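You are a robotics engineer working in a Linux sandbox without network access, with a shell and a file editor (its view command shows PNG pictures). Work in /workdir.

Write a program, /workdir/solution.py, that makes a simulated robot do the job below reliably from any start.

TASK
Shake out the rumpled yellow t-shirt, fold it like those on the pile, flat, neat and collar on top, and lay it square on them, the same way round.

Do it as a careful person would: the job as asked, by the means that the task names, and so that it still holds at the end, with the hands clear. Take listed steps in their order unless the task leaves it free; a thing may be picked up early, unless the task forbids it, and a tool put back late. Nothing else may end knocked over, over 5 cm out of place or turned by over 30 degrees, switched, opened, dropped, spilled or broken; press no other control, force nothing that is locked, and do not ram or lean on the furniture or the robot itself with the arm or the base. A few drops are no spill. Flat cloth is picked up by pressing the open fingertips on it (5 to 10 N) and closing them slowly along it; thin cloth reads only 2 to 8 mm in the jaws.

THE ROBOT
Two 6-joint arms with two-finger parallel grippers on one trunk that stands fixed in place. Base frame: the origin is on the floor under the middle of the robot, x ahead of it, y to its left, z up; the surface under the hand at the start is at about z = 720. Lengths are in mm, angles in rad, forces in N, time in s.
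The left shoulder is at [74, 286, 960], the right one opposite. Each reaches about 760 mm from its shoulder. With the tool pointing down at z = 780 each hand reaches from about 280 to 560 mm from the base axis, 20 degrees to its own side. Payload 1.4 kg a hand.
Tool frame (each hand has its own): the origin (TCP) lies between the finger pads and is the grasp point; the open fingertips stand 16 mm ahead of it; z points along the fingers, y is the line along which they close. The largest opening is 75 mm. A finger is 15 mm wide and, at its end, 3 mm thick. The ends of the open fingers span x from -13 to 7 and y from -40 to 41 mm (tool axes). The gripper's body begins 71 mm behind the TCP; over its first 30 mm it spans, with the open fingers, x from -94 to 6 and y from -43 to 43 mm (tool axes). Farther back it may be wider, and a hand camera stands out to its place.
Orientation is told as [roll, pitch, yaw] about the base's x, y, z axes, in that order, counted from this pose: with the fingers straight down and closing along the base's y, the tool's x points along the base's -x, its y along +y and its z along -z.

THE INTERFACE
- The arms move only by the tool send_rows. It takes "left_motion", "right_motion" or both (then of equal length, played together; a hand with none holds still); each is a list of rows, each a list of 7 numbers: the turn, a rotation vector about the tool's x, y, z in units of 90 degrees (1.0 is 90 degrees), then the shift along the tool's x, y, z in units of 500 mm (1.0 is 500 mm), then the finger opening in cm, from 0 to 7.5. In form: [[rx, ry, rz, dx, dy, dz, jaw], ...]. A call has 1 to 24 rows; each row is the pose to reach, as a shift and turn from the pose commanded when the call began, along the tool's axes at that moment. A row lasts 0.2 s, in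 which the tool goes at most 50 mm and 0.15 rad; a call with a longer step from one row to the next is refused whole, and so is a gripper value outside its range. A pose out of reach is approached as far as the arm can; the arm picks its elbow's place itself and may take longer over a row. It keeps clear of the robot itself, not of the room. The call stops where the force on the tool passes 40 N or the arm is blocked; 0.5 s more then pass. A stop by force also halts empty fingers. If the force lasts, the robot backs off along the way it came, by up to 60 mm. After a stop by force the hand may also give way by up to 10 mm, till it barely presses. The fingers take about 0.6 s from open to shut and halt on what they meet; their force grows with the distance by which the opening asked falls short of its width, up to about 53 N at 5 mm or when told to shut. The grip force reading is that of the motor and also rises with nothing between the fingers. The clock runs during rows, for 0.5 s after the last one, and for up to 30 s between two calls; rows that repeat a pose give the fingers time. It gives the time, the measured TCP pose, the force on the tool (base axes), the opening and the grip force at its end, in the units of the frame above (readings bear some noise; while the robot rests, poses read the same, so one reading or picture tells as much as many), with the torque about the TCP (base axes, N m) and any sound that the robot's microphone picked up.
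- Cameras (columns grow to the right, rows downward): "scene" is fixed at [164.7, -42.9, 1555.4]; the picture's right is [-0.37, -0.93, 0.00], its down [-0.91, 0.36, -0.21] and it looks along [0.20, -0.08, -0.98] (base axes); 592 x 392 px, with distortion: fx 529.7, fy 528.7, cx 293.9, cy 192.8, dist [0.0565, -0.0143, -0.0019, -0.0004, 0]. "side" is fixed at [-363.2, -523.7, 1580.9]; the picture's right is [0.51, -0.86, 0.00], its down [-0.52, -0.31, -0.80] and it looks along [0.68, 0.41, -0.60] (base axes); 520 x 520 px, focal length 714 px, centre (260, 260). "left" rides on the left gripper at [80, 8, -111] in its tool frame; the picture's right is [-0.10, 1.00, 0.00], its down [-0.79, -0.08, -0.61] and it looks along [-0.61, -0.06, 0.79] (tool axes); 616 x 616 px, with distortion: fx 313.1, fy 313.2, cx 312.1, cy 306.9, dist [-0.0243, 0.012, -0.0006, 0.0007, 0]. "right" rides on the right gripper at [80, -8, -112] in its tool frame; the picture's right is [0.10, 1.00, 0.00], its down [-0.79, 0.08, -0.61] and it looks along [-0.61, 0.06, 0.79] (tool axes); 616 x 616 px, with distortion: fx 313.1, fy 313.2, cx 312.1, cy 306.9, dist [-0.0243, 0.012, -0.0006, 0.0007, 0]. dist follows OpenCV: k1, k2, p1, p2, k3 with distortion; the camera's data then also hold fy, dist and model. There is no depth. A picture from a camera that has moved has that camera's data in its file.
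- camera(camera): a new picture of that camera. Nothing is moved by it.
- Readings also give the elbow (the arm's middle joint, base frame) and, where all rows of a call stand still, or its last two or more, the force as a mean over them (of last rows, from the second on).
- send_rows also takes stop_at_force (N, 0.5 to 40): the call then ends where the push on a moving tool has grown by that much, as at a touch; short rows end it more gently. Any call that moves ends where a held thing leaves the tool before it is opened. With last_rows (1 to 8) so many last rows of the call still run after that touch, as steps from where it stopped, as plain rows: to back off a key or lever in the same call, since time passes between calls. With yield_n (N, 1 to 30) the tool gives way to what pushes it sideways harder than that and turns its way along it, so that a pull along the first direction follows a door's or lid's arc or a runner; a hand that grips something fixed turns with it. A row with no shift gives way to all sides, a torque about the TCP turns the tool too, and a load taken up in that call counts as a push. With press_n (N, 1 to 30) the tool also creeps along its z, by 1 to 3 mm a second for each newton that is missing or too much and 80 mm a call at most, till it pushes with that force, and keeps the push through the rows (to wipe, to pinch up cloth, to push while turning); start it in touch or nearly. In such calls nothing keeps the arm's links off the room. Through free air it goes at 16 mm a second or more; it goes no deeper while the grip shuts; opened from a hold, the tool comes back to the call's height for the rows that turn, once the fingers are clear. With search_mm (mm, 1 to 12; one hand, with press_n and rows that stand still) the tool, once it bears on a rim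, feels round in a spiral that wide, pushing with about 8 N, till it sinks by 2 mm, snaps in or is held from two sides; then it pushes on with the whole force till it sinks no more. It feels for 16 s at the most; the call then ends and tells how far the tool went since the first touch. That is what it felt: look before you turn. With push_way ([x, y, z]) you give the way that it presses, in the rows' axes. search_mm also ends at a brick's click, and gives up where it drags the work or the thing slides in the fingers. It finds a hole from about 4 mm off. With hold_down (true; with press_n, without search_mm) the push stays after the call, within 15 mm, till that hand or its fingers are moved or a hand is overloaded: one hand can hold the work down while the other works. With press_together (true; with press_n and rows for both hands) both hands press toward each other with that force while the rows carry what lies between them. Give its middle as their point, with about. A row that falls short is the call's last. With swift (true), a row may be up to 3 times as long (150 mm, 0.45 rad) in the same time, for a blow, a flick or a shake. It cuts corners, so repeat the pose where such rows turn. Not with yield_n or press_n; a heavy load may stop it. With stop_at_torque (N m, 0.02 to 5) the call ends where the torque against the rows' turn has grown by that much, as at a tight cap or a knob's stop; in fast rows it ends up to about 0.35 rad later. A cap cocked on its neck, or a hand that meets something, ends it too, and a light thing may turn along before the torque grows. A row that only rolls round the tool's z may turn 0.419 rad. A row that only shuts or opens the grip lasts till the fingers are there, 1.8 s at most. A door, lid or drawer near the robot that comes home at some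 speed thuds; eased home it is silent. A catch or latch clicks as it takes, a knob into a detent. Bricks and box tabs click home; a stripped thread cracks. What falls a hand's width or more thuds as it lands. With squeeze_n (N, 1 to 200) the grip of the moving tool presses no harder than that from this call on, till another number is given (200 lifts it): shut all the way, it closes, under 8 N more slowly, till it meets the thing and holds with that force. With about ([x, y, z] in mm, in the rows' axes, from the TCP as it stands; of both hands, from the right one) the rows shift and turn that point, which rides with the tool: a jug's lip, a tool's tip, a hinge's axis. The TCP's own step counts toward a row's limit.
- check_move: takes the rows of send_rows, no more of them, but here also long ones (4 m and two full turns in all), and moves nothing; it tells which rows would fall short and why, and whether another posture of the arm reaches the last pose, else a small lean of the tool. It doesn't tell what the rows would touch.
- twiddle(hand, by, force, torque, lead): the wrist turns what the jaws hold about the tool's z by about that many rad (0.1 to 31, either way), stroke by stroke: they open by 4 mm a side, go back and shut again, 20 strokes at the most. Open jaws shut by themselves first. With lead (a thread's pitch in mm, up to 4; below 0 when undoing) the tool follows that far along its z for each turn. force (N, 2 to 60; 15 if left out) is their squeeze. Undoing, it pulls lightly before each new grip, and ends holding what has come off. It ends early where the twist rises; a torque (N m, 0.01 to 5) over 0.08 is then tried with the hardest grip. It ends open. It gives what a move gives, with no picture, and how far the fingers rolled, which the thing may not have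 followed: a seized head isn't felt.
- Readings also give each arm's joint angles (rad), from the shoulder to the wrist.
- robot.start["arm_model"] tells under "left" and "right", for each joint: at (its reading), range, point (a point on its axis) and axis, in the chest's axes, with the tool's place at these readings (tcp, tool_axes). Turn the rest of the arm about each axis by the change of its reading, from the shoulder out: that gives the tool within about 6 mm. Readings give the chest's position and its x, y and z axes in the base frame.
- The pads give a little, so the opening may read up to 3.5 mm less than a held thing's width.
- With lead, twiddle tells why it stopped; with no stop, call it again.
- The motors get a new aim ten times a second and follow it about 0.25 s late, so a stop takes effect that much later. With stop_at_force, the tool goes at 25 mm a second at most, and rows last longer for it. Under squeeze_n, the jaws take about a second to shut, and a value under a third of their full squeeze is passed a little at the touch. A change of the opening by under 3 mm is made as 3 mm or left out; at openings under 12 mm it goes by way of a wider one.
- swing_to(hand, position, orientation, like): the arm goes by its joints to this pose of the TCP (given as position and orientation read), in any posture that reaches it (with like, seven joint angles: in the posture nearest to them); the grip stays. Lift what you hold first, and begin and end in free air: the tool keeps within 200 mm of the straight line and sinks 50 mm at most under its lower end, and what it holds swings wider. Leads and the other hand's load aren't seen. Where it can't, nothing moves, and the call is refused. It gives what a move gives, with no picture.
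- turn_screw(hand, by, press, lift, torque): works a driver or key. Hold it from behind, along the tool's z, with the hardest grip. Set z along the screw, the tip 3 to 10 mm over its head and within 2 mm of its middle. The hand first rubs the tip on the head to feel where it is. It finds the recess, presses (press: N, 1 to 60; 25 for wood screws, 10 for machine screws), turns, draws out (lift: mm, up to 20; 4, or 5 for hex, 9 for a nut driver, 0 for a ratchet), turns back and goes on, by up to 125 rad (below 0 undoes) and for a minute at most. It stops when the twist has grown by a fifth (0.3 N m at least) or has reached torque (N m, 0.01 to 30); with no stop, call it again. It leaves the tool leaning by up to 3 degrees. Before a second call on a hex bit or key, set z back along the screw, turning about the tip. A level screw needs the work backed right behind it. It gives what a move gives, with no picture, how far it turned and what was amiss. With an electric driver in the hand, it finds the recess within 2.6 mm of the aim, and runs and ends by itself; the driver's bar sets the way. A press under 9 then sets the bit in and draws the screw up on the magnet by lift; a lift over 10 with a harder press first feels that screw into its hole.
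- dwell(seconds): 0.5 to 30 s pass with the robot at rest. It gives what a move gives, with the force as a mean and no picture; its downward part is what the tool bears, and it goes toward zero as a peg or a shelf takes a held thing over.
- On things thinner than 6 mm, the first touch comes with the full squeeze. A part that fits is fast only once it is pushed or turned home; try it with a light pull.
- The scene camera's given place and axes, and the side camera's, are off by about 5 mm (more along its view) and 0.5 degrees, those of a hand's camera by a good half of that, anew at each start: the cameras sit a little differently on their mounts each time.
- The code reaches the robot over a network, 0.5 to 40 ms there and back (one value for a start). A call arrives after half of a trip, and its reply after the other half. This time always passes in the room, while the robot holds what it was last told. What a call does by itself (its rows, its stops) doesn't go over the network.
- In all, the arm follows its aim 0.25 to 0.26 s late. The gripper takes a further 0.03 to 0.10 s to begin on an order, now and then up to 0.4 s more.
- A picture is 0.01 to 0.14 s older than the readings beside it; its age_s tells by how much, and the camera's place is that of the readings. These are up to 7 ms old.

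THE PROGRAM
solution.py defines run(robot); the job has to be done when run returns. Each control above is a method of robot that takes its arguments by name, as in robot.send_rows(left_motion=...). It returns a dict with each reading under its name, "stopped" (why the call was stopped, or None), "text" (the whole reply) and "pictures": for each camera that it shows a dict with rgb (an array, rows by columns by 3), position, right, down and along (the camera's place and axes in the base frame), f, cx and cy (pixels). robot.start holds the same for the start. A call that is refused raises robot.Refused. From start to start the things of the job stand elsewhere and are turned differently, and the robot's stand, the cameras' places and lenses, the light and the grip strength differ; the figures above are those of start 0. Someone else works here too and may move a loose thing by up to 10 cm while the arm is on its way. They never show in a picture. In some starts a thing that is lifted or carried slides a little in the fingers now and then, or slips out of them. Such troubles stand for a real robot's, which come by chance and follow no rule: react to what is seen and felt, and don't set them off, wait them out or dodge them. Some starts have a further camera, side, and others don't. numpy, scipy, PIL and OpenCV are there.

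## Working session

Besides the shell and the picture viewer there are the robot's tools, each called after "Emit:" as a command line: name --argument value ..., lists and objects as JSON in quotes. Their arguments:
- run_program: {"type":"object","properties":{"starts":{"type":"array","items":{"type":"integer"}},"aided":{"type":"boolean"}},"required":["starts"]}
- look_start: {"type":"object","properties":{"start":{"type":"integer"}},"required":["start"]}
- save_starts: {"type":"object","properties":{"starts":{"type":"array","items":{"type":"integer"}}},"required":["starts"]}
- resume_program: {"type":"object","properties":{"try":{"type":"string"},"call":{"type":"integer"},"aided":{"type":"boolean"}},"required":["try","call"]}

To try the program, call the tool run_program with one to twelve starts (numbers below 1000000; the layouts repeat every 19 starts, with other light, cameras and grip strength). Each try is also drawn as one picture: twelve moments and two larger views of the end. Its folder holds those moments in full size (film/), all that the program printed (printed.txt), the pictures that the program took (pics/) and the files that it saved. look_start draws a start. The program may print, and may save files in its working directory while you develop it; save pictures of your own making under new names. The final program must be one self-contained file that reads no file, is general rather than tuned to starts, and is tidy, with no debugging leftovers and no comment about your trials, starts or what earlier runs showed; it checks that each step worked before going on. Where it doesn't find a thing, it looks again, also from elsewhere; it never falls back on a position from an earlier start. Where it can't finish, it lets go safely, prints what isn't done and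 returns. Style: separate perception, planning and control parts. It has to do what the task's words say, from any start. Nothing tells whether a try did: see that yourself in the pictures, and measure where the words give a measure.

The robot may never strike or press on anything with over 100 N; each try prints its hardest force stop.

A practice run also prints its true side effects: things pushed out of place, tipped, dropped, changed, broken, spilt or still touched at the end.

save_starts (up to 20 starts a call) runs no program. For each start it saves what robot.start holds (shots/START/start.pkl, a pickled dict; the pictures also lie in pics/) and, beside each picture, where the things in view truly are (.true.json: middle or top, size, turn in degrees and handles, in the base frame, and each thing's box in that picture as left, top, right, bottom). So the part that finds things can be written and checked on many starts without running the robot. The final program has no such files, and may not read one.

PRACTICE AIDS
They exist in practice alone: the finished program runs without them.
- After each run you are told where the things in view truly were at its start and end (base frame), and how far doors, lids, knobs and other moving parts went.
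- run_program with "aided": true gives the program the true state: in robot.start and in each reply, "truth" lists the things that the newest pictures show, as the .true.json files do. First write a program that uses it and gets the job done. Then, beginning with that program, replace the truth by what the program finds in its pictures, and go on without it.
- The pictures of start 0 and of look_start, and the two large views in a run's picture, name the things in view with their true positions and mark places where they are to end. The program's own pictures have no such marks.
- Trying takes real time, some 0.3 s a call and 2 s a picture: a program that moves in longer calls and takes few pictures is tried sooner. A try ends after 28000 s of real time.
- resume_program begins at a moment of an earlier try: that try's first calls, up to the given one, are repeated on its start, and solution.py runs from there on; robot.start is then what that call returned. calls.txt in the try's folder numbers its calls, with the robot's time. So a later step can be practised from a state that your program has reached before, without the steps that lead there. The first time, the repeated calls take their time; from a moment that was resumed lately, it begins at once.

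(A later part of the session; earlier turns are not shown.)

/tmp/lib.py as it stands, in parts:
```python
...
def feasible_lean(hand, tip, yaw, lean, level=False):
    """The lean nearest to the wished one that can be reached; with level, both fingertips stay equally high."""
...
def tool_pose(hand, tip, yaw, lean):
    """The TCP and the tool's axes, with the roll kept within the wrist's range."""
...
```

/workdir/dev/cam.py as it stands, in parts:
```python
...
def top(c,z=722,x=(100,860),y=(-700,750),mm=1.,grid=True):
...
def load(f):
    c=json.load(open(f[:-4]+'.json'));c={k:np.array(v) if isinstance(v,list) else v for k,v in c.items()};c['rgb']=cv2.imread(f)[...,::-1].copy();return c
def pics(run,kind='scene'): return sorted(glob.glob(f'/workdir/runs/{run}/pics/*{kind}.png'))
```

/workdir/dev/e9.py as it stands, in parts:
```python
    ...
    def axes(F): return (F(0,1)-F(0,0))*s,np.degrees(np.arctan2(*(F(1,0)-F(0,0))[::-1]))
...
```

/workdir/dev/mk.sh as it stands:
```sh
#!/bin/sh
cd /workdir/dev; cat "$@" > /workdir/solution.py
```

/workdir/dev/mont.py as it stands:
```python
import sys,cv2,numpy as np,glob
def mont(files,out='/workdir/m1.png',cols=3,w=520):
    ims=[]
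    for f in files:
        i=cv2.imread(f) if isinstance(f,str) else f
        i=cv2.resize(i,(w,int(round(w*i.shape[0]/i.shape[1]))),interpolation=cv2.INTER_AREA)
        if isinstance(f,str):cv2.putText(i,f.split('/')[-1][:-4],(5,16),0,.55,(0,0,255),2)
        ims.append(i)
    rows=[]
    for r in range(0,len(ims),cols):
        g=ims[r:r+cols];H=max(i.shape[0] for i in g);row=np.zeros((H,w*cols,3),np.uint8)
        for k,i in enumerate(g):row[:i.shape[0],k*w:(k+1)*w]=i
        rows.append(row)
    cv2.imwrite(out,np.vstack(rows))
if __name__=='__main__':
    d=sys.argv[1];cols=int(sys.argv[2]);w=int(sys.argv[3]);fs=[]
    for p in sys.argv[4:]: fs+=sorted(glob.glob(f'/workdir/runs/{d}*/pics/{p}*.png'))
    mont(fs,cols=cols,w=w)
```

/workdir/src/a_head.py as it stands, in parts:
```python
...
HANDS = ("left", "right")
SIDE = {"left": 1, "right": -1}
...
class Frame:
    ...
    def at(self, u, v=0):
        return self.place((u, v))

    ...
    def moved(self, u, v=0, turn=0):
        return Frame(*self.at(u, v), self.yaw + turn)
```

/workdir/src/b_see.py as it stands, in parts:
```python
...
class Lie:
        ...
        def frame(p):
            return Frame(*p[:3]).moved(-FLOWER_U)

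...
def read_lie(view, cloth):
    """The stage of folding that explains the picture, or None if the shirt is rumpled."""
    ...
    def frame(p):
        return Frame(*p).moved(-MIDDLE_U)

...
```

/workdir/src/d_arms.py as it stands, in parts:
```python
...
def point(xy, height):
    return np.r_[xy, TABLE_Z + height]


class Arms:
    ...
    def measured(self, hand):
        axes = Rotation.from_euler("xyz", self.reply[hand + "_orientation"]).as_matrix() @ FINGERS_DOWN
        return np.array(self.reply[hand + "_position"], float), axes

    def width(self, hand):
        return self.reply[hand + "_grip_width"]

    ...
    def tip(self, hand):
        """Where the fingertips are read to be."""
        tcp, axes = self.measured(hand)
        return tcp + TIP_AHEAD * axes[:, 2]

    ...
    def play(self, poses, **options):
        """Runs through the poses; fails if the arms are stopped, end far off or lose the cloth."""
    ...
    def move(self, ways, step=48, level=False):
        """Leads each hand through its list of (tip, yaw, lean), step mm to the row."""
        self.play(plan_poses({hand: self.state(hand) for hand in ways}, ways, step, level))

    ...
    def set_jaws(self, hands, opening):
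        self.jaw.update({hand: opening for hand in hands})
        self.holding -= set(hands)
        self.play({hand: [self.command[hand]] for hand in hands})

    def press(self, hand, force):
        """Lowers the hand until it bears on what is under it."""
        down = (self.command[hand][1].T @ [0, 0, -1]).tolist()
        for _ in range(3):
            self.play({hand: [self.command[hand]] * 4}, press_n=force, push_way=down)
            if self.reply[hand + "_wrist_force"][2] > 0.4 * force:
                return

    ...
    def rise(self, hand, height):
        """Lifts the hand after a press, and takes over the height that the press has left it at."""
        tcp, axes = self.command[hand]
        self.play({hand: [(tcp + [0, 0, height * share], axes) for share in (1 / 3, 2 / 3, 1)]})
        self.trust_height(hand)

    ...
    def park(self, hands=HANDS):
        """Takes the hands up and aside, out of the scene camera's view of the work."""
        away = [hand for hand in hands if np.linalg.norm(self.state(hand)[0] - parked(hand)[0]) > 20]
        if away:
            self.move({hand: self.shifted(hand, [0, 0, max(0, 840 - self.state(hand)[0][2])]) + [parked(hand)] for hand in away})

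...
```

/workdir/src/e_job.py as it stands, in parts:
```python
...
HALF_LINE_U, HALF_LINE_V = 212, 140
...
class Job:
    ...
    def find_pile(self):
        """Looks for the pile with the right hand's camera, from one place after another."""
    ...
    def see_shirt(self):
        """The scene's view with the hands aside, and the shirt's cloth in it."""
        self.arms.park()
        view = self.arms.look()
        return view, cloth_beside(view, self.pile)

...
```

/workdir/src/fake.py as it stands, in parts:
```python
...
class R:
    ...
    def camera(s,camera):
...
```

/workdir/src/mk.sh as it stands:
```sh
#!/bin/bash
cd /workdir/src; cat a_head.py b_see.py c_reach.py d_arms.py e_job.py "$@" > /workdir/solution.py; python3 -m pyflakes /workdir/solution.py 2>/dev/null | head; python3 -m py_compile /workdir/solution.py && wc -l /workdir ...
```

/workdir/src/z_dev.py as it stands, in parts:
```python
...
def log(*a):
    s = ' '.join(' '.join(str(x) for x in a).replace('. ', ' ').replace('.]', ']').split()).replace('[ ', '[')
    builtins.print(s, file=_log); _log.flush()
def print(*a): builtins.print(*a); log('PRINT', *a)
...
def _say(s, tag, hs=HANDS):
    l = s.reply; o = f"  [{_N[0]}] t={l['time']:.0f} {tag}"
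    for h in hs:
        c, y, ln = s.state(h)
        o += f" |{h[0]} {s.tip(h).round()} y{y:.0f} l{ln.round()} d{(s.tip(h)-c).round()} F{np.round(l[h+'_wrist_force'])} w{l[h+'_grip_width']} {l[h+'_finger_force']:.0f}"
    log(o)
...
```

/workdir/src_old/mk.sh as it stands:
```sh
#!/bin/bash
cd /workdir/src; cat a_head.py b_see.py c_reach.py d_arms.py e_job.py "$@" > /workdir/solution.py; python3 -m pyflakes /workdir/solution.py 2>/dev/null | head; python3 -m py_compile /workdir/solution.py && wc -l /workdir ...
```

View /workdir/m1.png

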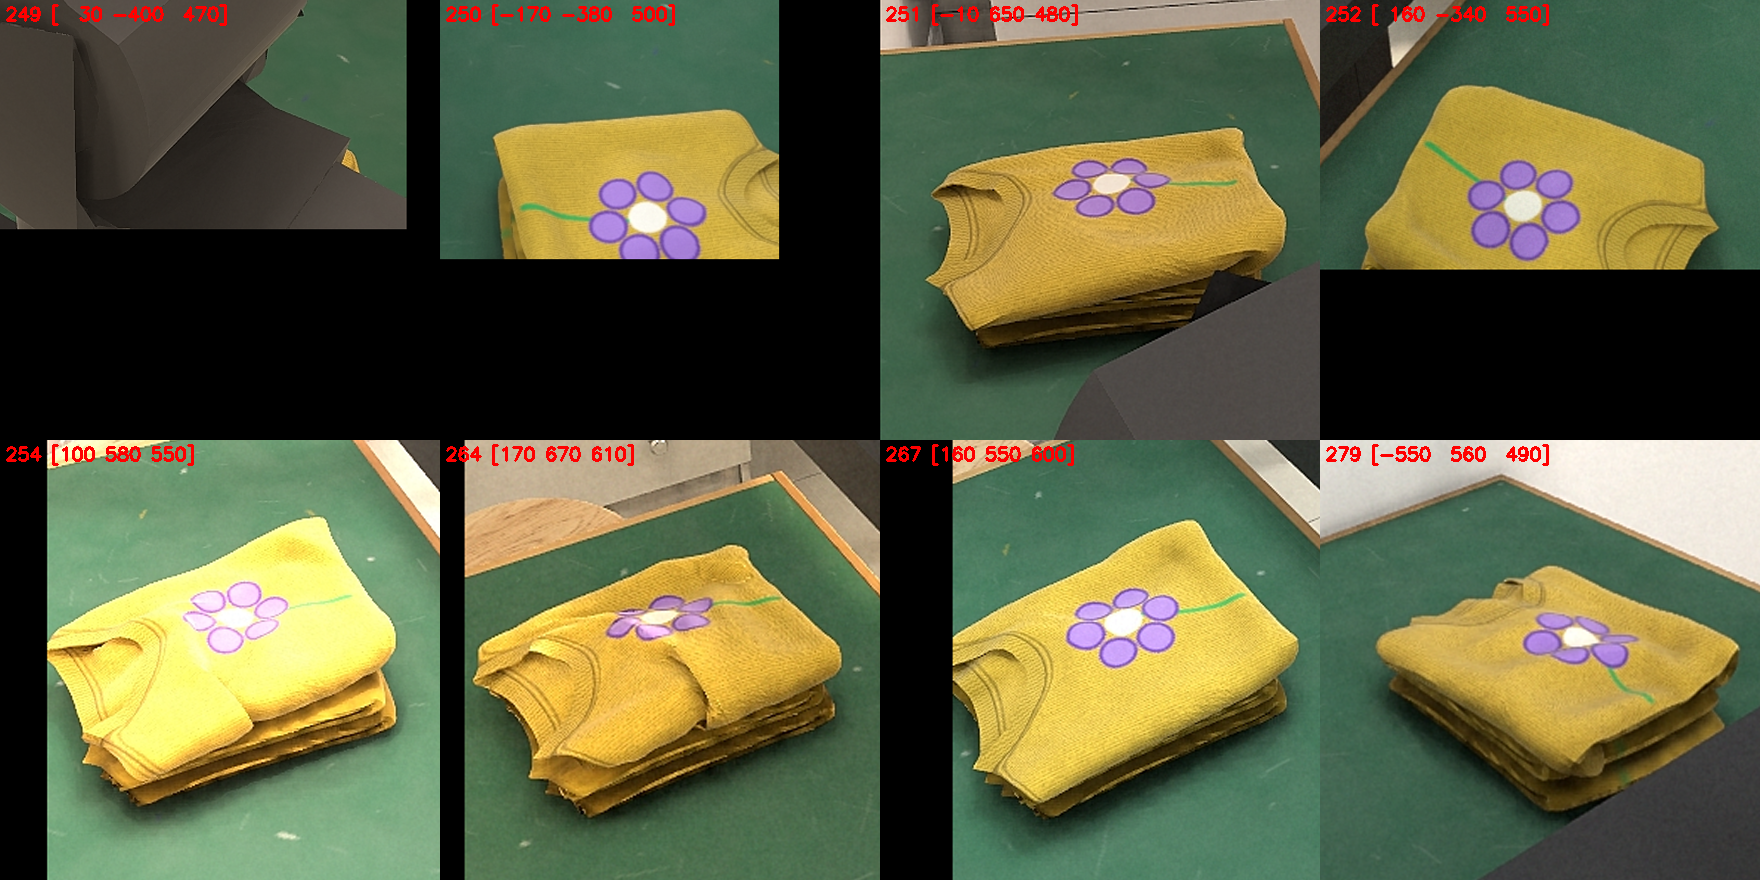

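```bash
cd /workdir/runs; for r in 02[4-9]_*; do s=${r#*start}; L=$((s%19)); sed -n '/shake_and_halve Lie/,/ mv /p' $r/log.txt 2>/dev/null| awk -v L=$L -v r=$s 'BEGIN{o=""} /shake_and_halve Lie/{o=o $5" "} /press/{gsub(/[\[\]]/,"");o=o $4" "$5","$6" l"$10$11" "} /rose/{w=substr($(NF-1),2);o=o sprintf("=%.1f ",w+$NF/30)} / mv /{exit} END{if(o!="")print L, r, o}'; done | sort -n | sed 's/l-0/l0/g; s/ ll/ l/g' | cut -c1-170
```

```text
0 190 F(202,-66,-2.0) |l 414,65 l0d1 =5.3 |r 404,-212 l0d1 =4.8 
1 191 F(194,1,3.8) |l 392,155 l0d2 =5.3 |r 409,-124 l0d1 =4.7 
1 210 F(177,3,2.2) |l 379,151 l0d2 =5.3 |r 390,-128 l0d2 =4.0 
1 229 F(198,-7,3.6) |l 396,146 l0d1 =4.9 |r 415,-134 l0d2 =4.7 
1 248 F(189,15,2.8) |l 389,164 l0d1 =5.0 |r 403,-114 l0d1 =4.4 
1 267 F(193,9,2.7) |l 397,158 l0d-1 =4.2 |r 411,-121 l0d0 =4.7 
2 192 F(201,-10,-1.4) |l 411,125 l0d1 =4.7 |r 404,-156 l0d1 =4.0 
2 230 F(198,-7,-2.2) |l 409,125 l0d-0 =4.6 |r 400,-154 l0d2 =4.6 
2 249 F(198,-14,-1.7) |l 414,119 l0d-0 =4.6 |r 407,-159 l0d1 =4.8 
3 193 F(209,21,2.3) |l 410,169 l0d0 =4.7 |r 423,-108 l0d2 =4.6 
3 212 F(205,24,0.9) |l 409,166 l0d1 =3.9 |r 415,-112 l0d2 =4.0 
3 231 F(197,16,1.3) |l 400,162 l0d0 =3.9 |r 407,-119 l0d1 =5.1 
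3 250 F(204,23,1.7) |l 412,169 l0d1 =4.9 |r 421,-110 l0d1 =5.2 
4 232 F(225,-41,3.3) |l 425,111 l0d3 =4.3 |r 441,-167 l0d3 =4.1 
4 251 F(210,-31,2.5) |l 417,117 l0d1 =4.9 |r 429,-162 l0d1 =4.5 
5 252 F(200,-12,-3.9) |l 422,113 l0d1 =4.4 |r 404,-165 l0d1 =4.7 
6 196 F(165,30,0.9) |l 370,174 l0d1 =1.4 |l 371,169 l0d2 =5.6 |r 374,-106 l0d0 =3.9 
6 215 F(164,21,2.0) |l 365,166 l0d0 =3.8 |r 377,-112 l0d2 =4.2 
6 234 F(165,24,1.7) |l 367,170 l0d-0 =3.8 |r 377,-110 l0d2 =4.8 
6 253 F(163,17,1.7) |l 373,163 l0d1 =3.9 |r 380,-117 l0d1 =4.6 
7 197 F(173,-33,1.4) |l 376,110 l0d0 =4.6 |r 384,-167 l0d2 =4.8 
7 254 F(168,-31,1.2) |l 379,112 l0d2 =4.8 |r 383,-167 l0d-0 =3.7 
10 200 F(167,11,3.5) |l 366,162 l0d2 =1.5 |l 367,159 l0d3 =4.5 |r 383,-116 l0d1 =4.9 
10 219 F(173,7,4.4) |l 371,162 l0d3 =4.0 |r 390,-115 l0d1 =4.8 
10 238 F(163,4,4.4) |l 361,158 l0d2 =1.5 |l 362,154 l0d3 =7.1 |r 380,-119 l0d1 =4.1 
10 257 F(171,5,4.2) |l 374,158 l0d2 =1.5 |l 375,154 l0d2 =5.8 |r 393,-118 l0d1 =4.8 
13 203 F(178,61,0.8) |l 382,203 l0d-0 =4.7 |r 387,-76 l0d1 =4.0 
13 222 F(185,68,1.4) |l 389,213 l0d1 =4.3 |r 397,-66 l0d3 =4.5 
13 241 F(188,50,0.8) |l 394,193 l0d1 =4.0 |r 397,-85 l0d1 =4.0 
13 260 F(180,65,1.3) |l 383,211 l0d0 =4.9 |r 391,-70 l0d2 =4.6 
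13 279 F(186,62,0.1) |l 398,204 l0d1 =5.3 |r 401,-77 l0d3 =4.8 
14 185 F(156,-81,-0.7) |l 365,56 l0d1 =4.0 |r 361,-224 l0d1 =5.1 
15 186 F(175,64,2.7) |l 376,213 l0d2 =4.7 |r 389,-64 l0d2 =4.4 
15 205 F(168,59,3.0) |l 368,209 l0d2 =4.9 |r 383,-67 l0d2 =4.4 
15 224 F(173,59,2.4) |l 374,206 l0d0 =4.9 |r 387,-70 l0d2 =3.4 
15 243 F(161,69,2.3) |l 364,216 l0d3 =3.7 |r 374,-61 l0d1 =3.7 
15 262 F(170,65,3.1) |l 375,217 l0d2 =4.5 |r 390,-62 l0d1 =4.8 
16 187 F(311,61,4.8) |l 505,218 l0d1 =5.1 |r 529,-62 l-10d1 =4.7 
16 206 F(315,58,6.0) |l 505,220 l0d0 =4.7 |r 536,-59 l-14d2 =5.1 
16 244 F(317,55,4.6) |l 512,209 l0d0 =4.8 |r 534,-69 l-11d-0 =4.6 
16 263 F(307,49,4.8) |l 509,207 l0d2 =5.4 |r 531,-72 l-8d1 =4.9 
17 188 F(238,95,2.7) |l 439,247 l0d2 =4.8 |r 452,-31 l0d1 =4.5 
17 207 F(234,97,2.5) |l 435,247 l0d1 =4.9 |r 448,-34 l0d2 =4.0 
17 245 F(219,97,3.5) |l 417,250 l0d1 =4.7 |r 434,-29 l0d1 =4.7 
17 264 F(229,103,2.8) |l 435,254 l0d1 =5.0 |r 450,-27 l0d2 =5.0 
```

```bash
cd /workdir/dev; python3 - <<'E'
from cam import *
from mont import mont
ims=[]
for s in (253,257,250,262):
    fs=pics(f'029_start{s}')
    im=top(load(fs[1]),z=723,y=(-260,340),x=(140,680),mm=1.25,grid=False).astype(float)
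    ims.append(np.clip((im-im.mean())*1.8+110,0,255).astype(np.uint8))
mont(ims,cols=4,w=480)
E
sed -n '/shake_and_halve Lie/,/ mv /p' /workdir/runs/029_start257/log.txt | cut -c1-200 | grep -v PIC;  sed -n '/shake_and_halve Lie/,/ mv /p' /workdir/runs/029_start253/log.txt | cut -c1-200 | grep -v PIC
```

```text
> 4 shake_and_halve Lie0 F(171,5,4.2) e0 m0.000 fl[309 -0] real 7
= has_moved False
[8] t=9 press |l [374 158 725] y-86 l[-0 0] d[2 -1 1] F[-1 0 6] w44.8 0
[10] t=12 rose |l [373 162 736] y-86 l[-0 0] d[1 2 0] F[-0 -0 -1] w0.0 46
[14] t=16 press |l [375 154 725] y-86 l[0 -0] d[2 -1 1] F[-1 0 7] w45.1 0
[16] t=22 rose |l [376 155 736] y-86 l[0 -0] d[3 1 0] F[1 -0 0] w5.6 7
[19] t=28 press |r [393 -118 722] y94 l[-0 -0] d[1 1 -2] F[-2 -1 7] w45.1 0
[21] t=31 rose |r [395 -119 732] y94 l[-0 -0] d[2 0 0] F[0 1 -1] w2.8 60
[22] t=37 mv |l [642 239 995] y-90 l[-30 8] d[2 -2 5] F[-4 0 -3] w5.6 6 |r [636 -40 989] y90 l[-40 -20] d[-4 1 -1] F[2 2 0] w2.8 60
> 4 shake_and_halve Lie0 F(163,17,1.7) e0 m0.000 fl[308 1] real 6
= has_moved False
[8] t=9 press |l [373 163 721] y-88 l[-0 -0] d[1 0 -3] F[-0 1 7] w45.1 0
[10] t=12 rose |l [371 165 731] y-88 l[-0 -0] d[-0 2 0] F[1 -1 -0] w2.0 58
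[13] t=17 press |r [380 -117 723] y92 l[-0 0] d[1 -0 -1] F[0 1 6] w45.1 0
[15] t=24 rose |r [378 -118 731] y92 l[-0 0] d[-1 -0 0] F[1 1 -1] w4.4 6
[16] t=29 mv |l [633 242 991] y-90 l[-30 8] d[-7 -1 1] F[4 -1 2] w2.0 58 |r [634 -39 990] y90 l[-40 -18] d[-6 4 -0] F[-4 -2 -1] w2.9 58
```

View /workdir/m1.png

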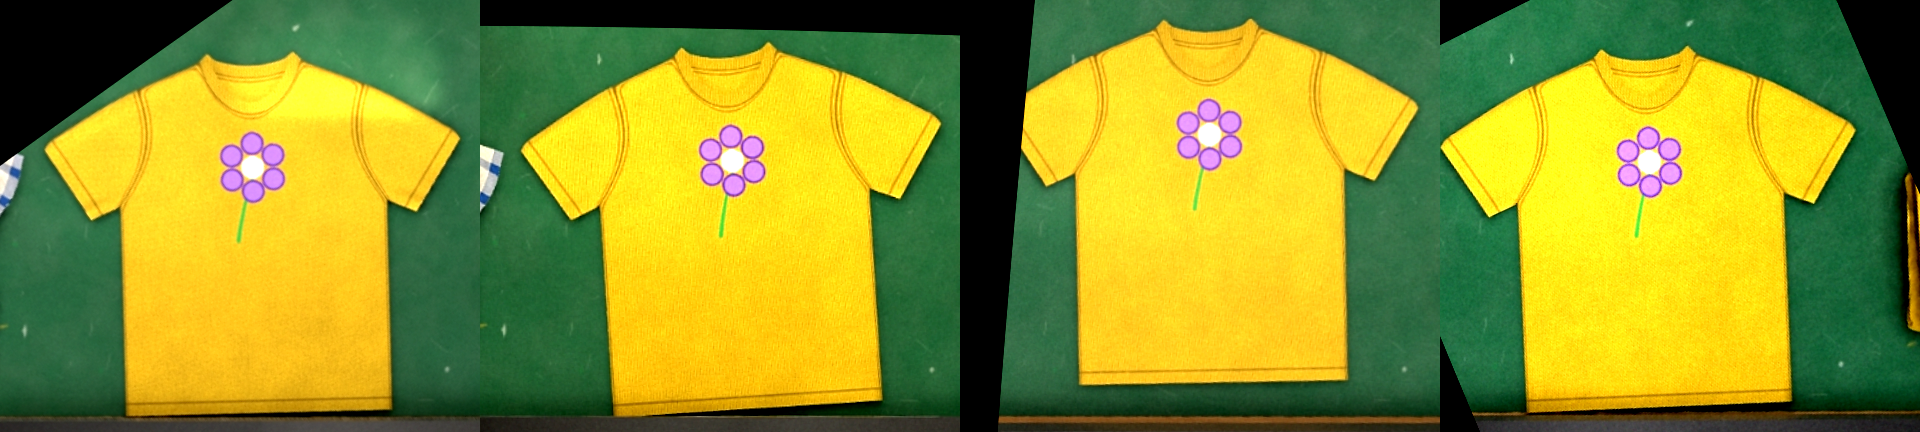

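```bash
cd /workdir/dev; cat pe.py; ls; ls /workdir/runs/029_start257/pics | head -30 | tr '\n' ' '; cat /workdir/runs/029_start257/calls.txt | head -20 | cut -c1-200
```

```text
import glob,re,json,sys
from cam import load
G={};src=''.join(open('/workdir/src/'+f).read() for f in('a_head.py','b_see.py'));exec(src,G);globals().update(G)
def runs(p): return sorted(glob.glob('/workdir/runs/'+p))
def scenes(r):
    L=open(r+'/log.txt').read().split('\n');ii=[i for i,l in enumerate(L) if l.startswith('PIC') and ' scene ' in l]
    fs=sorted(glob.glob(r+'/pics/*scene.png'));return L,list(zip(ii,fs[len(fs)-len(ii):]))
def truth(l):
    t=[json.loads(x) for x in l.split()[4:] if x.startswith('[[')];p=[x for x in t if len(x)==2]
    p=max(p,key=lambda x:x[0][2]) if p else None
    return None if p is None else Frame(p[0][0],p[0][1],p[1]+90)
if __name__=='__main__':
  for r in runs('02[012]*'):
    L,S=scenes(r)
    for i,f in S:
        if 'see_shirt' in L[i] and any('slide_pile' in l for l in L[:i]):
            T=truth(L[i]);c=Frame(*[float(x) for x in re.search(r'F\((.*?)\)',[l for l in L[:i] if 'fit_pile' in l][-1])[1].split(',')])
            v=TopView(load(f));near=raster(silhouette(v,c)); near=ndimage.binary_dilation(near,iterations=14)
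            cl=v.cloth
            p,m,s=fit_pile(v,cl,expected=c)
            fl=flower_place(v,near,PILE_HEIGHT)
            print(r[-3:],'hand',(c.origin-T.origin).round(),round(c.yaw-T.yaw,1),'scene',(p.origin-T.origin).round(),round(p.yaw-T.yaw,1),'s%.2f'%s,'flower',None if fl is None else T.local(fl).round(),'T',T.origin,T.yaw)
cam.py
cam0.py
e1.py
e10.py
e2.py
e3.py
e4.py
e5.py
e6.py
e7.py
e8.py
e9.py
fin.py
kin.py
last.py
lib0.py
lib1.py
lib2.py
lib3.py
mk.sh
mont.py
ov.py
pe.py
pk.py
sd.py
se.py
sm.sh
st.py
t1.py
tm.py
tp.py
tq.py
tq2.py
u3.py
u4.py
v.py
w.py
000_left.json 000_left.png 000_right.json 000_right.png 000_scene.json 000_scene.png 000_side.json 000_side.png 003_right.json 003_right.png 004_scene.json 004_scene.png 006_scene.json 006_scene.png 031_scene.json 031_scene.png 033_right.json 033_right.png 036_right.json 036_right.png 045_right.json 045_right.png 054_right.json 054_right.png 057_scene.json 057_scene.png 059_scene.json 059_scene.png 075_scene.json 075_scene.png 1 2.0 s send_rows
2 2.7 s send_rows
3 2.8 s camera
4 3.0 s camera
5 6.8 s send_rows
6 6.8 s camera
7 7.8 s send_rows
8 9.2 s send_rows
9 10.3 s send_rows
10 11.5 s send_rows
11 12.6 s send_rows
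12 13.4 s send_rows
13 14.3 s send_rows
14 15.7 s send_rows
15 21.2 s send_rows
16 22.4 s send_rows
17 26.1 s send_rows
18 27.0 s send_rows
19 28.4 s send_rows
20 30.1 s send_rows
```

```bash
cd /workdir/src; cat > x5.py <<'E'

def _do(s):
    A=s.arms; A.park(); s.find_pile(); view,cloth=s.see_shirt(); lie=read_lie(view,cloth); line=lie.frame.moved(HALF_LINE_U)
    for hand in HANDS:
        xy,yaw=line.at(0,SIDE[hand]*HALF_LINE_V),line.yaw-90*SIDE[hand]
        A.jaw[hand]=75
        l0=feasible_lean(hand,point(xy,4),yaw,(0,0),level=True)
        for z in (260,150,50):
            A.move({hand:[(point(xy,z),yaw,l0)]}); A.robot.camera(camera=hand); _say(A,'look',[hand])
        zs=[];T=(0,-6,6,-3,3)
        for t in T:
            ln=l0+t*line.axes[0]
            A.play({hand:[tool_pose(hand,point(xy,22),yaw,ln)]})
            A.play({hand:[tool_pose(hand,point(xy,z),yaw,ln) for z in (14,8)]})
            A.press(hand,10)
            ax=A.measured(hand)[1]; tl=np.degrees(np.arcsin(ax[2,1]))*np.sign(ax[0,1])
            log('T',hand,t,'read %.1f'%-tl,'z %.1f'%(A.tip(hand)[2]-720),'F',A.reply[hand+'_wrist_force'],'M',A.reply[hand+'_moment'])
            zs.append(A.tip(hand)[2])
            A.rise(hand,18)
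        th=np.arange(-8,8.1,.5);best=th[np.argmin([np.std(np.array(zs)-0.65*np.abs(np.array(T)-a)) for a in th])]
        log('BEST',hand,best)
        A.jaw[hand]=45; ln=l0+best*line.axes[0]
        A.play({hand:[tool_pose(hand,point(xy,z),yaw,ln) for z in (25,25,25,25,14,5)]})
        A.press(hand,10);A.set_jaws([hand],0);A.rise(hand,24)
        log('IDX',hand,round(A.width(hand)+A.reply[hand+'_finger_force']/30,1))
    A.robot.camera(camera='scene')
Job.do=_do
E
./mk.sh z_dev.py x5.py; python3 -c "print([ (285+L) for L in (6,10,15,13,3,7,14,0,16,17)], 304+6,304+10)"
```

```text
998 /workdir/solution.py
[291, 295, 300, 298, 288, 292, 299, 285, 301, 302] 310 314
```

Emit:
run_program --starts '[291,295,300,298,288,292,299,285,301,302,310,314]' --aided true

```text
start 291: the program ran to its end; ended at 79 s after 69 calls; force stops 0; side effects: paint tee is still touched; picture: runs/030_start291/film.png
truly, at the start (base frame, mm): yellow t-shirt middle [396.0, 24.0, 722.0], its own corners (two of the hem, then the upper outer ends) [[161.0, 185.0, 722.0], [169.0, -148.0, 722.0], [517.0, -225.0, 723.0], [505.0, 279.0, 723.0]], the middle of its top edge [599.0, 29.0, 722.0], 100% lying open; checked tea towel middle [364.0, 460.0, 733.0], its own corners [[203.0, 354.0, 721.0], [487.0, 313.0, 721.0], [517.0, 566.0, 721.0], [240.0, 579.0, 721.0]], 48% lying open; folded yellow t-shirt middle [371.0, -388.0, 751.0], turned -89.0 degrees; folded yellow t-shirt middle [369.0, -385.0, 730.0], turned -91.0 degrees
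truly, at the end (base frame, mm): yellow t-shirt middle [395.0, 24.0, 724.0], its own corners (two of the hem, then the upper outer ends) [[184.0, 184.0, 722.0], [196.0, -149.0, 722.0], [496.0, -225.0, 722.0], [488.0, 278.0, 722.0]], the middle of its top edge [581.0, 27.0, 722.0], 97% lying open; folded yellow t-shirt middle [369.0, -385.0, 730.0], turned -91.0 degrees; folded yellow t-shirt middle [371.0, -388.0, 751.0], turned -89.0 degrees; checked tea towel middle [364.0, 460.0, 733.0], its own corners [[203.0, 354.0, 721.0], [487.0, 313.0, 721.0], [517.0, 566.0, 721.0], [240.0, 579.0, 721.0]], 48% lying open

start 295: the program ran to its end; ended at 76 s after 69 calls; force stops 0; side effects: paint tee is still touched; picture: runs/030_start295/film.png
truly, at the start (base frame, mm): yellow t-shirt middle [401.0, 25.0, 722.0], its own corners (two of the hem, then the upper outer ends) [[159.0, 177.0, 722.0], [181.0, -156.0, 722.0], [532.0, -219.0, 723.0], [499.0, 284.0, 723.0]], the middle of its top edge [604.0, 38.0, 722.0], 100% lying open; folded yellow t-shirt middle [371.0, -388.0, 751.0], turned -89.0 degrees; folded yellow t-shirt middle [369.0, -385.0, 730.0], turned -91.0 degrees; checked tea towel middle [364.0, 460.0, 733.0], its own corners [[203.0, 354.0, 721.0], [487.0, 313.0, 721.0], [517.0, 566.0, 721.0], [240.0, 579.0, 721.0]], 48% lying open
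truly, at the end (base frame, mm): yellow t-shirt middle [396.0, 24.0, 723.0], its own corners (two of the hem, then the upper outer ends) [[167.0, 169.0, 722.0], [206.0, -162.0, 722.0], [508.0, -219.0, 722.0], [479.0, 283.0, 722.0]], the middle of its top edge [583.0, 37.0, 722.0], 98% lying open; folded yellow t-shirt middle [369.0, -385.0, 730.0], turned -91.0 degrees; folded yellow t-shirt middle [371.0, -388.0, 751.0], turned -89.0 degrees; checked tea towel middle [364.0, 460.0, 733.0], its own corners [[203.0, 354.0, 721.0], [487.0, 313.0, 721.0], [517.0, 566.0, 721.0], [240.0, 579.0, 721.0]], 48% lying open

start 300: the program ran to its end; ended at 75 s after 68 calls; force stops 0; side effects: paint tee is still touched; picture: runs/030_start300/film.png
truly, at the start (base frame, mm): yellow t-shirt middle [397.0, 70.0, 722.0], its own corners (two of the hem, then the upper outer ends) [[159.0, 228.0, 722.0], [172.0, -105.0, 722.0], [521.0, -178.0, 723.0], [502.0, 327.0, 723.0]], the middle of its top edge [600.0, 78.0, 722.0], 100% lying open; checked tea towel middle [364.0, 510.0, 733.0], its own corners [[203.0, 404.0, 721.0], [487.0, 363.0, 721.0], [517.0, 616.0, 721.0], [240.0, 629.0, 721.0]], 48% lying open; folded yellow t-shirt middle [371.0, -338.0, 751.0], turned -89.0 degrees; folded yellow t-shirt middle [369.0, -335.0, 730.0], turned -91.0 degrees
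truly, at the end (base frame, mm): yellow t-shirt middle [394.0, 72.0, 723.0], its own corners (two of the hem, then the upper outer ends) [[178.0, 230.0, 722.0], [192.0, -103.0, 722.0], [507.0, -175.0, 722.0], [479.0, 328.0, 722.0]], the middle of its top edge [581.0, 81.0, 722.0], 98% lying open; folded yellow t-shirt middle [369.0, -335.0, 730.0], turned -91.0 degrees; folded yellow t-shirt middle [371.0, -338.0, 751.0], turned -89.0 degrees; checked tea towel middle [364.0, 510.0, 733.0], its own corners [[203.0, 404.0, 721.0], [487.0, 363.0, 721.0], [517.0, 616.0, 721.0], [240.0, 629.0, 721.0]], 48% lying open

start 298: the program ran to its end; ended at 77 s after 71 calls; force stops 0; side effects: paint tee is still touched; picture: runs/030_start298/film.png
truly, at the start (base frame, mm): yellow t-shirt middle [415.0, 63.0, 722.0], its own corners (two of the hem, then the upper outer ends) [[182.0, 227.0, 722.0], [186.0, -106.0, 722.0], [533.0, -188.0, 723.0], [527.0, 317.0, 723.0]], the middle of its top edge [618.0, 65.0, 722.0], 100% lying open; folded yellow t-shirt middle [371.0, -338.0, 751.0], turned -89.0 degrees; folded yellow t-shirt middle [369.0, -335.0, 730.0], turned -91.0 degrees; checked tea towel middle [364.0, 510.0, 733.0], its own corners [[203.0, 404.0, 721.0], [487.0, 363.0, 721.0], [517.0, 616.0, 721.0], [240.0, 629.0, 721.0]], 48% lying open
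truly, at the end (base frame, mm): yellow t-shirt middle [412.0, 61.0, 724.0], its own corners (two of the hem, then the upper outer ends) [[205.0, 227.0, 722.0], [209.0, -106.0, 722.0], [502.0, -191.0, 722.0], [515.0, 312.0, 722.0]], the middle of its top edge [598.0, 58.0, 722.0], 97% lying open; folded yellow t-shirt middle [369.0, -335.0, 730.0], turned -91.0 degrees; folded yellow t-shirt middle [371.0, -338.0, 751.0], turned -89.0 degrees; checked tea towel middle [364.0, 510.0, 733.0], its own corners [[203.0, 404.0, 721.0], [487.0, 363.0, 721.0], [517.0, 616.0, 721.0], [240.0, 629.0, 721.0]], 48% lying open

start 288: the program ran to its end; ended at 74 s after 70 calls; force stops 0; side effects: paint tee is still touched; picture: runs/030_start288/film.png
truly, at the start (base frame, mm): yellow t-shirt middle [434.0, 25.0, 722.0], its own corners (two of the hem, then the upper outer ends) [[200.0, 187.0, 722.0], [206.0, -146.0, 722.0], [554.0, -225.0, 723.0], [544.0, 279.0, 723.0]], the middle of its top edge [637.0, 29.0, 722.0], 100% lying open; folded yellow t-shirt middle [371.0, -388.0, 751.0], turned -89.0 degrees; folded yellow t-shirt middle [369.0, -385.0, 730.0], turned -91.0 degrees; checked tea towel middle [364.0, 460.0, 733.0], its own corners [[203.0, 354.0, 721.0], [487.0, 313.0, 721.0], [517.0, 566.0, 721.0], [240.0, 579.0, 721.0]], 48% lying open
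truly, at the end (base frame, mm): yellow t-shirt middle [429.0, 27.0, 724.0], its own corners (two of the hem, then the upper outer ends) [[225.0, 191.0, 722.0], [229.0, -142.0, 722.0], [532.0, -222.0, 722.0], [518.0, 281.0, 722.0]], the middle of its top edge [612.0, 30.0, 722.0], 95% lying open; folded yellow t-shirt middle [371.0, -388.0, 751.0], turned -89.0 degrees; checked tea towel middle [364.0, 460.0, 733.0], its own corners [[203.0, 354.0, 721.0], [487.0, 313.0, 721.0], [517.0, 566.0, 721.0], [240.0, 579.0, 721.0]], 48% lying open

start 292: the program ran to its end; ended at 75 s after 69 calls; force stops 0; side effects: paint tee is still touched; picture: runs/030_start292/film.png
truly, at the start (base frame, mm): yellow t-shirt middle [403.0, -28.0, 722.0], its own corners (two of the hem, then the upper outer ends) [[169.0, 135.0, 722.0], [174.0, -198.0, 722.0], [522.0, -279.0, 723.0], [514.0, 226.0, 723.0]], the middle of its top edge [606.0, -25.0, 722.0], 100% lying open; folded yellow t-shirt middle [371.0, -438.0, 751.0], turned -89.0 degrees; folded yellow t-shirt middle [369.0, -435.0, 730.0], turned -91.0 degrees; checked tea towel middle [364.0, 410.0, 733.0], its own corners [[203.0, 304.0, 721.0], [487.0, 263.0, 721.0], [517.0, 516.0, 721.0], [240.0, 529.0, 721.0]], 48% lying open
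truly, at the end (base frame, mm): yellow t-shirt middle [397.0, -26.0, 724.0], its own corners (two of the hem, then the upper outer ends) [[185.0, 136.0, 722.0], [192.0, -197.0, 722.0], [504.0, -275.0, 722.0], [487.0, 229.0, 722.0]], the middle of its top edge [584.0, -21.0, 722.0], 98% lying open; folded yellow t-shirt middle [369.0, -435.0, 730.0], turned -91.0 degrees; folded yellow t-shirt middle [371.0, -438.0, 751.0], turned -89.0 degrees; checked tea towel middle [364.0, 410.0, 733.0], its own corners [[203.0, 304.0, 721.0], [487.0, 263.0, 721.0], [517.0, 516.0, 721.0], [240.0, 529.0, 721.0]], 48% lying open

start 299: the program ran to its end; ended at 81 s after 69 calls; force stops 0; side effects: paint tee is still touched; picture: runs/030_start299/film.png
truly, at the start (base frame, mm): yellow t-shirt middle [394.0, -85.0, 722.0], its own corners (two of the hem, then the upper outer ends) [[168.0, 88.0, 722.0], [157.0, -244.0, 722.0], [501.0, -341.0, 723.0], [516.0, 163.0, 723.0]], the middle of its top edge [597.0, -92.0, 722.0], 100% lying open; folded yellow t-shirt middle [371.0, -488.0, 751.0], turned -89.0 degrees; folded yellow t-shirt middle [369.0, -485.0, 730.0], turned -91.0 degrees; checked tea towel middle [364.0, 360.0, 733.0], its own corners [[203.0, 254.0, 721.0], [487.0, 213.0, 721.0], [517.0, 466.0, 721.0], [240.0, 479.0, 721.0]], 48% lying open
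truly, at the end (base frame, mm): yellow t-shirt middle [390.0, -84.0, 724.0], its own corners (two of the hem, then the upper outer ends) [[195.0, 93.0, 722.0], [177.0, -240.0, 722.0], [480.0, -340.0, 723.0], [494.0, 164.0, 723.0]], the middle of its top edge [576.0, -91.0, 722.0], 97% lying open; folded yellow t-shirt middle [369.0, -485.0, 730.0], turned -91.0 degrees; folded yellow t-shirt middle [371.0, -488.0, 751.0], turned -89.0 degrees; checked tea towel middle [364.0, 360.0, 733.0], its own corners [[203.0, 254.0, 721.0], [487.0, 213.0, 721.0], [517.0, 466.0, 721.0], [240.0, 479.0, 721.0]], 48% lying open

start 285: the program ran to its end; ended at 79 s after 70 calls; force stops 0; side effects: paint tee is still touched; picture: runs/030_start285/film.png
truly, at the start (base frame, mm): yellow t-shirt middle [422.0, -74.0, 722.0], its own corners (two of the hem, then the upper outer ends) [[198.0, 103.0, 722.0], [183.0, -230.0, 722.0], [525.0, -332.0, 723.0], [548.0, 173.0, 723.0]], the middle of its top edge [625.0, -83.0, 722.0], 100% lying open; folded yellow t-shirt middle [371.0, -488.0, 751.0], turned -89.0 degrees; folded yellow t-shirt middle [369.0, -485.0, 730.0], turned -91.0 degrees; checked tea towel middle [364.0, 360.0, 733.0], its own corners [[203.0, 254.0, 721.0], [487.0, 214.0, 721.0], [517.0, 467.0, 721.0], [239.0, 479.0, 721.0]], 48% lying open
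truly, at the end (base frame, mm): yellow t-shirt middle [419.0, -75.0, 723.0], its own corners (two of the hem, then the upper outer ends) [[219.0, 101.0, 722.0], [211.0, -232.0, 722.0], [500.0, -333.0, 722.0], [532.0, 170.0, 722.0]], the middle of its top edge [604.0, -88.0, 722.0], 97% lying open; folded yellow t-shirt middle [369.0, -485.0, 730.0], turned -91.0 degrees; folded yellow t-shirt middle [371.0, -488.0, 751.0], turned -89.0 degrees; checked tea towel middle [364.0, 360.0, 733.0], its own corners [[203.0, 254.0, 721.0], [487.0, 214.0, 721.0], [517.0, 467.0, 721.0], [239.0, 479.0, 721.0]], 48% lying open

start 301: the program ran to its end; ended at 83 s after 75 calls; force stops 0; side effects: paint tee is still touched; picture: runs/030_start301/film.png
truly, at the start (base frame, mm): yellow t-shirt middle [546.0, 69.0, 722.0], its own corners (two of the hem, then the upper outer ends) [[301.0, 214.0, 722.0], [330.0, -117.0, 722.0], [682.0, -173.0, 723.0], [638.0, 330.0, 723.0]], the middle of its top edge [748.0, 86.0, 722.0], 100% lying open; folded yellow t-shirt middle [471.0, -338.0, 751.0], turned -89.0 degrees; folded yellow t-shirt middle [469.0, -335.0, 730.0], turned -91.0 degrees; checked tea towel middle [464.0, 510.0, 733.0], its own corners [[303.0, 404.0, 721.0], [587.0, 364.0, 721.0], [617.0, 617.0, 721.0], [339.0, 629.0, 721.0]], 48% lying open
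truly, at the end (base frame, mm): yellow t-shirt middle [543.0, 77.0, 723.0], its own corners (two of the hem, then the upper outer ends) [[325.0, 224.0, 722.0], [354.0, -108.0, 722.0], [684.0, -156.0, 722.0], [587.0, 331.0, 724.0]], the middle of its top edge [726.0, 108.0, 722.0], 95% lying open; folded yellow t-shirt middle [469.0, -335.0, 730.0], turned -91.0 degrees; folded yellow t-shirt middle [471.0, -338.0, 751.0], turned -89.0 degrees; checked tea towel middle [464.0, 510.0, 733.0], its own corners [[303.0, 404.0, 721.0], [587.0, 364.0, 721.0], [617.0, 617.0, 721.0], [339.0, 629.0, 721.0]], 48% lying open

start 302: the program ran to its end; ended at 73 s after 70 calls; force stops 0; side effects: paint tee is still touched; picture: runs/030_start302/film.png
truly, at the start (base frame, mm): yellow t-shirt middle [460.0, 110.0, 722.0], its own corners (two of the hem, then the upper outer ends) [[221.0, 266.0, 722.0], [236.0, -67.0, 722.0], [586.0, -137.0, 723.0], [563.0, 367.0, 723.0]], the middle of its top edge [663.0, 119.0, 722.0], 100% lying open; folded yellow t-shirt middle [371.0, -288.0, 751.0], turned -89.0 degrees; folded yellow t-shirt middle [369.0, -285.0, 730.0], turned -91.0 degrees; checked tea towel middle [364.0, 560.0, 733.0], its own corners [[203.0, 454.0, 721.0], [487.0, 413.0, 721.0], [517.0, 666.0, 721.0], [240.0, 679.0, 721.0]], 48% lying open
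truly, at the end (base frame, mm): yellow t-shirt middle [455.0, 109.0, 723.0], its own corners (two of the hem, then the upper outer ends) [[240.0, 262.0, 722.0], [270.0, -70.0, 722.0], [552.0, -138.0, 722.0], [546.0, 364.0, 722.0]], the middle of its top edge [636.0, 112.0, 722.0], 94% lying open; folded yellow t-shirt middle [369.0, -285.0, 730.0], turned -91.0 degrees; folded yellow t-shirt middle [371.0, -288.0, 751.0], turned -89.0 degrees; checked tea towel middle [364.0, 560.0, 733.0], its own corners [[203.0, 454.0, 721.0], [487.0, 413.0, 721.0], [517.0, 666.0, 721.0], [240.0, 679.0, 721.0]], 48% lying open

start 310: the program ran to its end; ended at 76 s after 69 calls; force stops 0; side effects: paint tee is still touched; picture: runs/030_start310/film.png
truly, at the start (base frame, mm): yellow t-shirt middle [396.0, 24.0, 722.0], its own corners (two of the hem, then the upper outer ends) [[161.0, 185.0, 722.0], [169.0, -148.0, 722.0], [517.0, -225.0, 723.0], [505.0, 279.0, 723.0]], the middle of its top edge [599.0, 29.0, 722.0], 100% lying open; folded yellow t-shirt middle [371.0, -388.0, 751.0], turned -89.0 degrees; folded yellow t-shirt middle [369.0, -385.0, 730.0], turned -91.0 degrees; checked tea towel middle [364.0, 460.0, 733.0], its own corners [[203.0, 354.0, 721.0], [487.0, 314.0, 721.0], [517.0, 567.0, 721.0], [239.0, 579.0, 721.0]], 48% lying open
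truly, at the end (base frame, mm): yellow t-shirt middle [392.0, 25.0, 723.0], its own corners (two of the hem, then the upper outer ends) [[181.0, 188.0, 722.0], [187.0, -145.0, 723.0], [494.0, -225.0, 722.0], [486.0, 279.0, 722.0]], the middle of its top edge [579.0, 28.0, 722.0], 98% lying open; folded yellow t-shirt middle [369.0, -385.0, 730.0], turned -91.0 degrees; folded yellow t-shirt middle [371.0, -388.0, 751.0], turned -89.0 degrees; checked tea towel middle [364.0, 460.0, 733.0], its own corners [[203.0, 354.0, 721.0], [487.0, 314.0, 721.0], [517.0, 567.0, 721.0], [239.0, 579.0, 721.0]], 48% lying open

start 314: the program ran to its end; ended at 74 s after 67 calls; force stops 0; side effects: paint tee is still touched; picture: runs/030_start314/film.png
truly, at the start (base frame, mm): yellow t-shirt middle [401.0, 25.0, 722.0], its own corners (two of the hem, then the upper outer ends) [[159.0, 177.0, 722.0], [181.0, -156.0, 722.0], [532.0, -219.0, 723.0], [499.0, 284.0, 723.0]], the middle of its top edge [604.0, 38.0, 722.0], 100% lying open; checked tea towel middle [364.0, 460.0, 733.0], its own corners [[203.0, 354.0, 721.0], [487.0, 313.0, 721.0], [517.0, 566.0, 721.0], [240.0, 579.0, 721.0]], 48% lying open; folded yellow t-shirt middle [371.0, -388.0, 751.0], turned -89.0 degrees; folded yellow t-shirt middle [369.0, -385.0, 730.0], turned -91.0 degrees
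truly, at the end (base frame, mm): yellow t-shirt middle [395.0, 26.0, 723.0], its own corners (two of the hem, then the upper outer ends) [[166.0, 172.0, 722.0], [200.0, -159.0, 722.0], [514.0, -217.0, 722.0], [478.0, 286.0, 722.0]], the middle of its top edge [585.0, 40.0, 722.0], 99% lying open; folded yellow t-shirt middle [369.0, -385.0, 730.0], turned -91.0 degrees; folded yellow t-shirt middle [371.0, -388.0, 751.0], turned -89.0 degrees; checked tea towel middle [364.0, 460.0, 733.0], its own corners [[203.0, 354.0, 721.0], [487.0, 313.0, 721.0], [517.0, 566.0, 721.0], [240.0, 579.0, 721.0]], 48% lying open
```

```bash
cd /workdir/runs; python3 - <<'E'
import glob,re,json
import numpy as np
for r in sorted(glob.glob('030_*'),key=lambda r:int(r[-3:])%19):
    L=open(r+'/log.txt').read().split('\n')
    for h in ('left','right'):
        T=[l for l in L if l.startswith('T '+h)]
        rows=[]
        for l in T:
            m=re.match(r'T \w+ (\S+) read (\S+) z (\S+) F (\[.*?\]) M (\[.*?\])',l);rows.append((float(m[1]),float(m[2]),float(m[3]),json.loads(m[4])[2],json.loads(m[5])[1]))
        rows.sort()
        print(int(r[-3:])%19,r[-3:],h[0],'rd',' '.join('%.1f'%x[1] for x in rows),'| z',' '.join('%.1f'%x[2] for x in rows),'| F',' '.join('%.0f'%x[3] for x in rows),'| M',' '.join('%.2f'%x[4] for x in rows),'|',[l.split()[2] for l in L if l.startswith(('BEST '+h,'IDX '+h))])
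E
```

```text
0 285 l rd -6.3 -3.1 -0.3 2.5 5.5 | z 7.2 4.8 3.1 3.9 5.4 | F 5 6 4 5 7 | M 0.22 0.23 0.16 -0.16 -0.22 | ['1.0', '4.9']
0 285 r rd -6.1 -3.2 -0.4 2.5 5.6 | z 4.0 2.7 0.9 0.5 3.2 | F 8 7 6 9 5 | M 0.32 0.27 0.26 -0.29 -0.15 | ['1.5', '5.2']
3 288 l rd -5.9 -3.1 -0.2 2.5 5.5 | z 3.9 2.0 0.4 0.2 2.7 | F 6 6 5 7 8 | M 0.22 0.21 0.16 -0.27 -0.25 | ['1.5', '5.2']
3 288 r rd -6.3 -2.9 -0.6 2.5 5.6 | z 5.9 2.7 2.8 4.3 6.7 | F 5 8 5 7 4 | M 0.18 0.33 -0.19 -0.15 -0.09 | ['-1.0', '5.2']
6 291 l rd -6.1 -3.1 -0.2 2.6 5.5 | z 4.9 3.7 2.4 1.9 1.1 | F 7 7 6 5 8 | M 0.29 0.26 0.25 0.13 -0.19 | ['4.0', '4.1']
6 291 r rd -5.8 -2.9 -0.6 2.5 5.9 | z 6.3 4.2 3.0 2.3 4.7 | F 7 6 6 4 4 | M 0.29 0.24 0.22 -0.06 -0.17 | ['1.5', '5.1']
6 310 l rd -6.1 -3.3 -0.3 2.4 5.7 | z 5.1 4.0 2.8 1.8 1.3 | F 7 6 8 5 9 | M 0.27 0.23 0.26 0.14 -0.28 | ['4.0', '4.8']
6 310 r rd -6.0 -2.9 -0.4 2.6 5.4 | z 6.3 4.6 3.0 2.0 4.5 | F 6 6 6 8 4 | M 0.25 0.25 0.18 -0.21 -0.17 | ['2.0', '4.8']
7 292 l rd -6.0 -3.0 0.1 2.5 5.4 | z 6.1 4.3 2.5 1.3 4.1 | F 6 5 5 8 5 | M 0.25 0.21 0.18 -0.14 -0.16 | ['2.0', '4.1']
7 292 r rd -6.1 -3.0 0.1 2.8 5.5 | z 4.0 2.8 1.5 0.4 0.3 | F 6 6 6 4 8 | M 0.27 0.27 0.24 0.17 -0.25 | ['3.5', '4.6']
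10 314 l rd -6.1 -3.2 -0.2 2.8 5.7 | z 5.8 6.0 6.1 7.1 7.6 | F 8 6 8 6 7 | M -0.13 -0.19 -0.22 -0.19 -0.19 | ['-1.5', '4.1']
10 314 r rd -6.1 -3.1 -0.3 2.7 5.3 | z 6.6 4.4 2.5 3.5 5.3 | F 6 6 5 4 4 | M 0.28 0.21 0.24 -0.15 -0.13 | ['1.0', '4.2']
10 295 l rd -6.4 -3.4 -0.2 2.4 5.8 | z 5.7 6.3 6.7 7.2 7.9 | F 6 6 7 7 6 | M -0.09 -0.16 -0.18 -0.20 -0.18 | ['-1.5', '4.0']
10 295 r rd -5.9 -3.0 0.2 2.6 5.5 | z 6.7 4.4 2.0 3.2 5.0 | F 6 7 8 7 8 | M 0.25 0.27 0.08 -0.25 -0.24 | ['1.0', '5.2']
13 298 l rd -6.0 -3.2 -0.2 2.5 5.8 | z 3.6 1.7 -0.3 -0.2 3.0 | F 6 5 5 9 5 | M 0.24 0.17 0.21 -0.30 -0.16 | ['1.0', '4.5']
13 298 r rd -6.1 -2.9 -0.4 2.3 5.4 | z 5.9 3.7 1.9 0.6 2.9 | F 7 7 9 8 8 | M 0.29 0.18 0.36 -0.15 -0.26 | ['2.5', '4.8']
14 299 l rd -6.0 -3.0 -0.5 2.4 5.5 | z 6.0 4.2 2.6 1.8 4.4 | F 5 6 4 7 7 | M 0.28 0.18 0.12 -0.22 -0.25 | ['1.5', '4.7']
14 299 r rd -6.3 -3.1 -0.2 2.4 5.4 | z 3.5 1.3 0.3 2.0 3.5 | F 9 8 7 5 6 | M 0.30 0.27 -0.18 -0.19 -0.24 | ['-0.5', '4.3']
15 300 l rd -5.9 -3.3 -0.2 2.7 5.8 | z 4.9 3.2 4.2 5.9 7.0 | F 8 6 7 6 6 | M 0.32 -0.13 -0.21 -0.21 -0.17 | ['-2.0', '4.1']
15 300 r rd -6.0 -3.5 -0.5 2.5 5.6 | z 5.3 2.4 4.5 5.4 7.0 | F 5 8 4 5 5 | M 0.23 -0.10 -0.15 -0.11 -0.13 | ['-2.0', '4.5']
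16 301 l rd -6.2 -3.4 -0.3 2.1 5.3 | z 4.0 1.0 -0.9 -0.3 2.3 | F 5 8 6 6 8 | M 0.20 0.32 0.22 -0.21 -0.13 | ['1.0', '5.1']
16 301 r rd -6.2 -2.1 -0.4 1.7 1.3 | z 6.3 3.1 3.3 3.2 3.7 | F 7 5 4 5 5 | M 0.29 0.22 -0.13 -0.13 -0.10 | ['1.5', '4.0']
17 302 l rd -6.1 -3.1 -0.3 3.0 5.6 | z 4.4 2.0 2.6 4.1 5.6 | F 6 5 5 5 5 | M 0.31 0.16 -0.15 -0.14 -0.10 | ['-1.5', '4.7']
17 302 r rd -6.3 -3.2 -0.5 2.2 5.6 | z 6.4 4.4 2.6 2.1 4.8 | F 7 5 8 6 7 | M 0.26 0.20 0.28 -0.18 -0.24 | ['1.5', '5.3']
```

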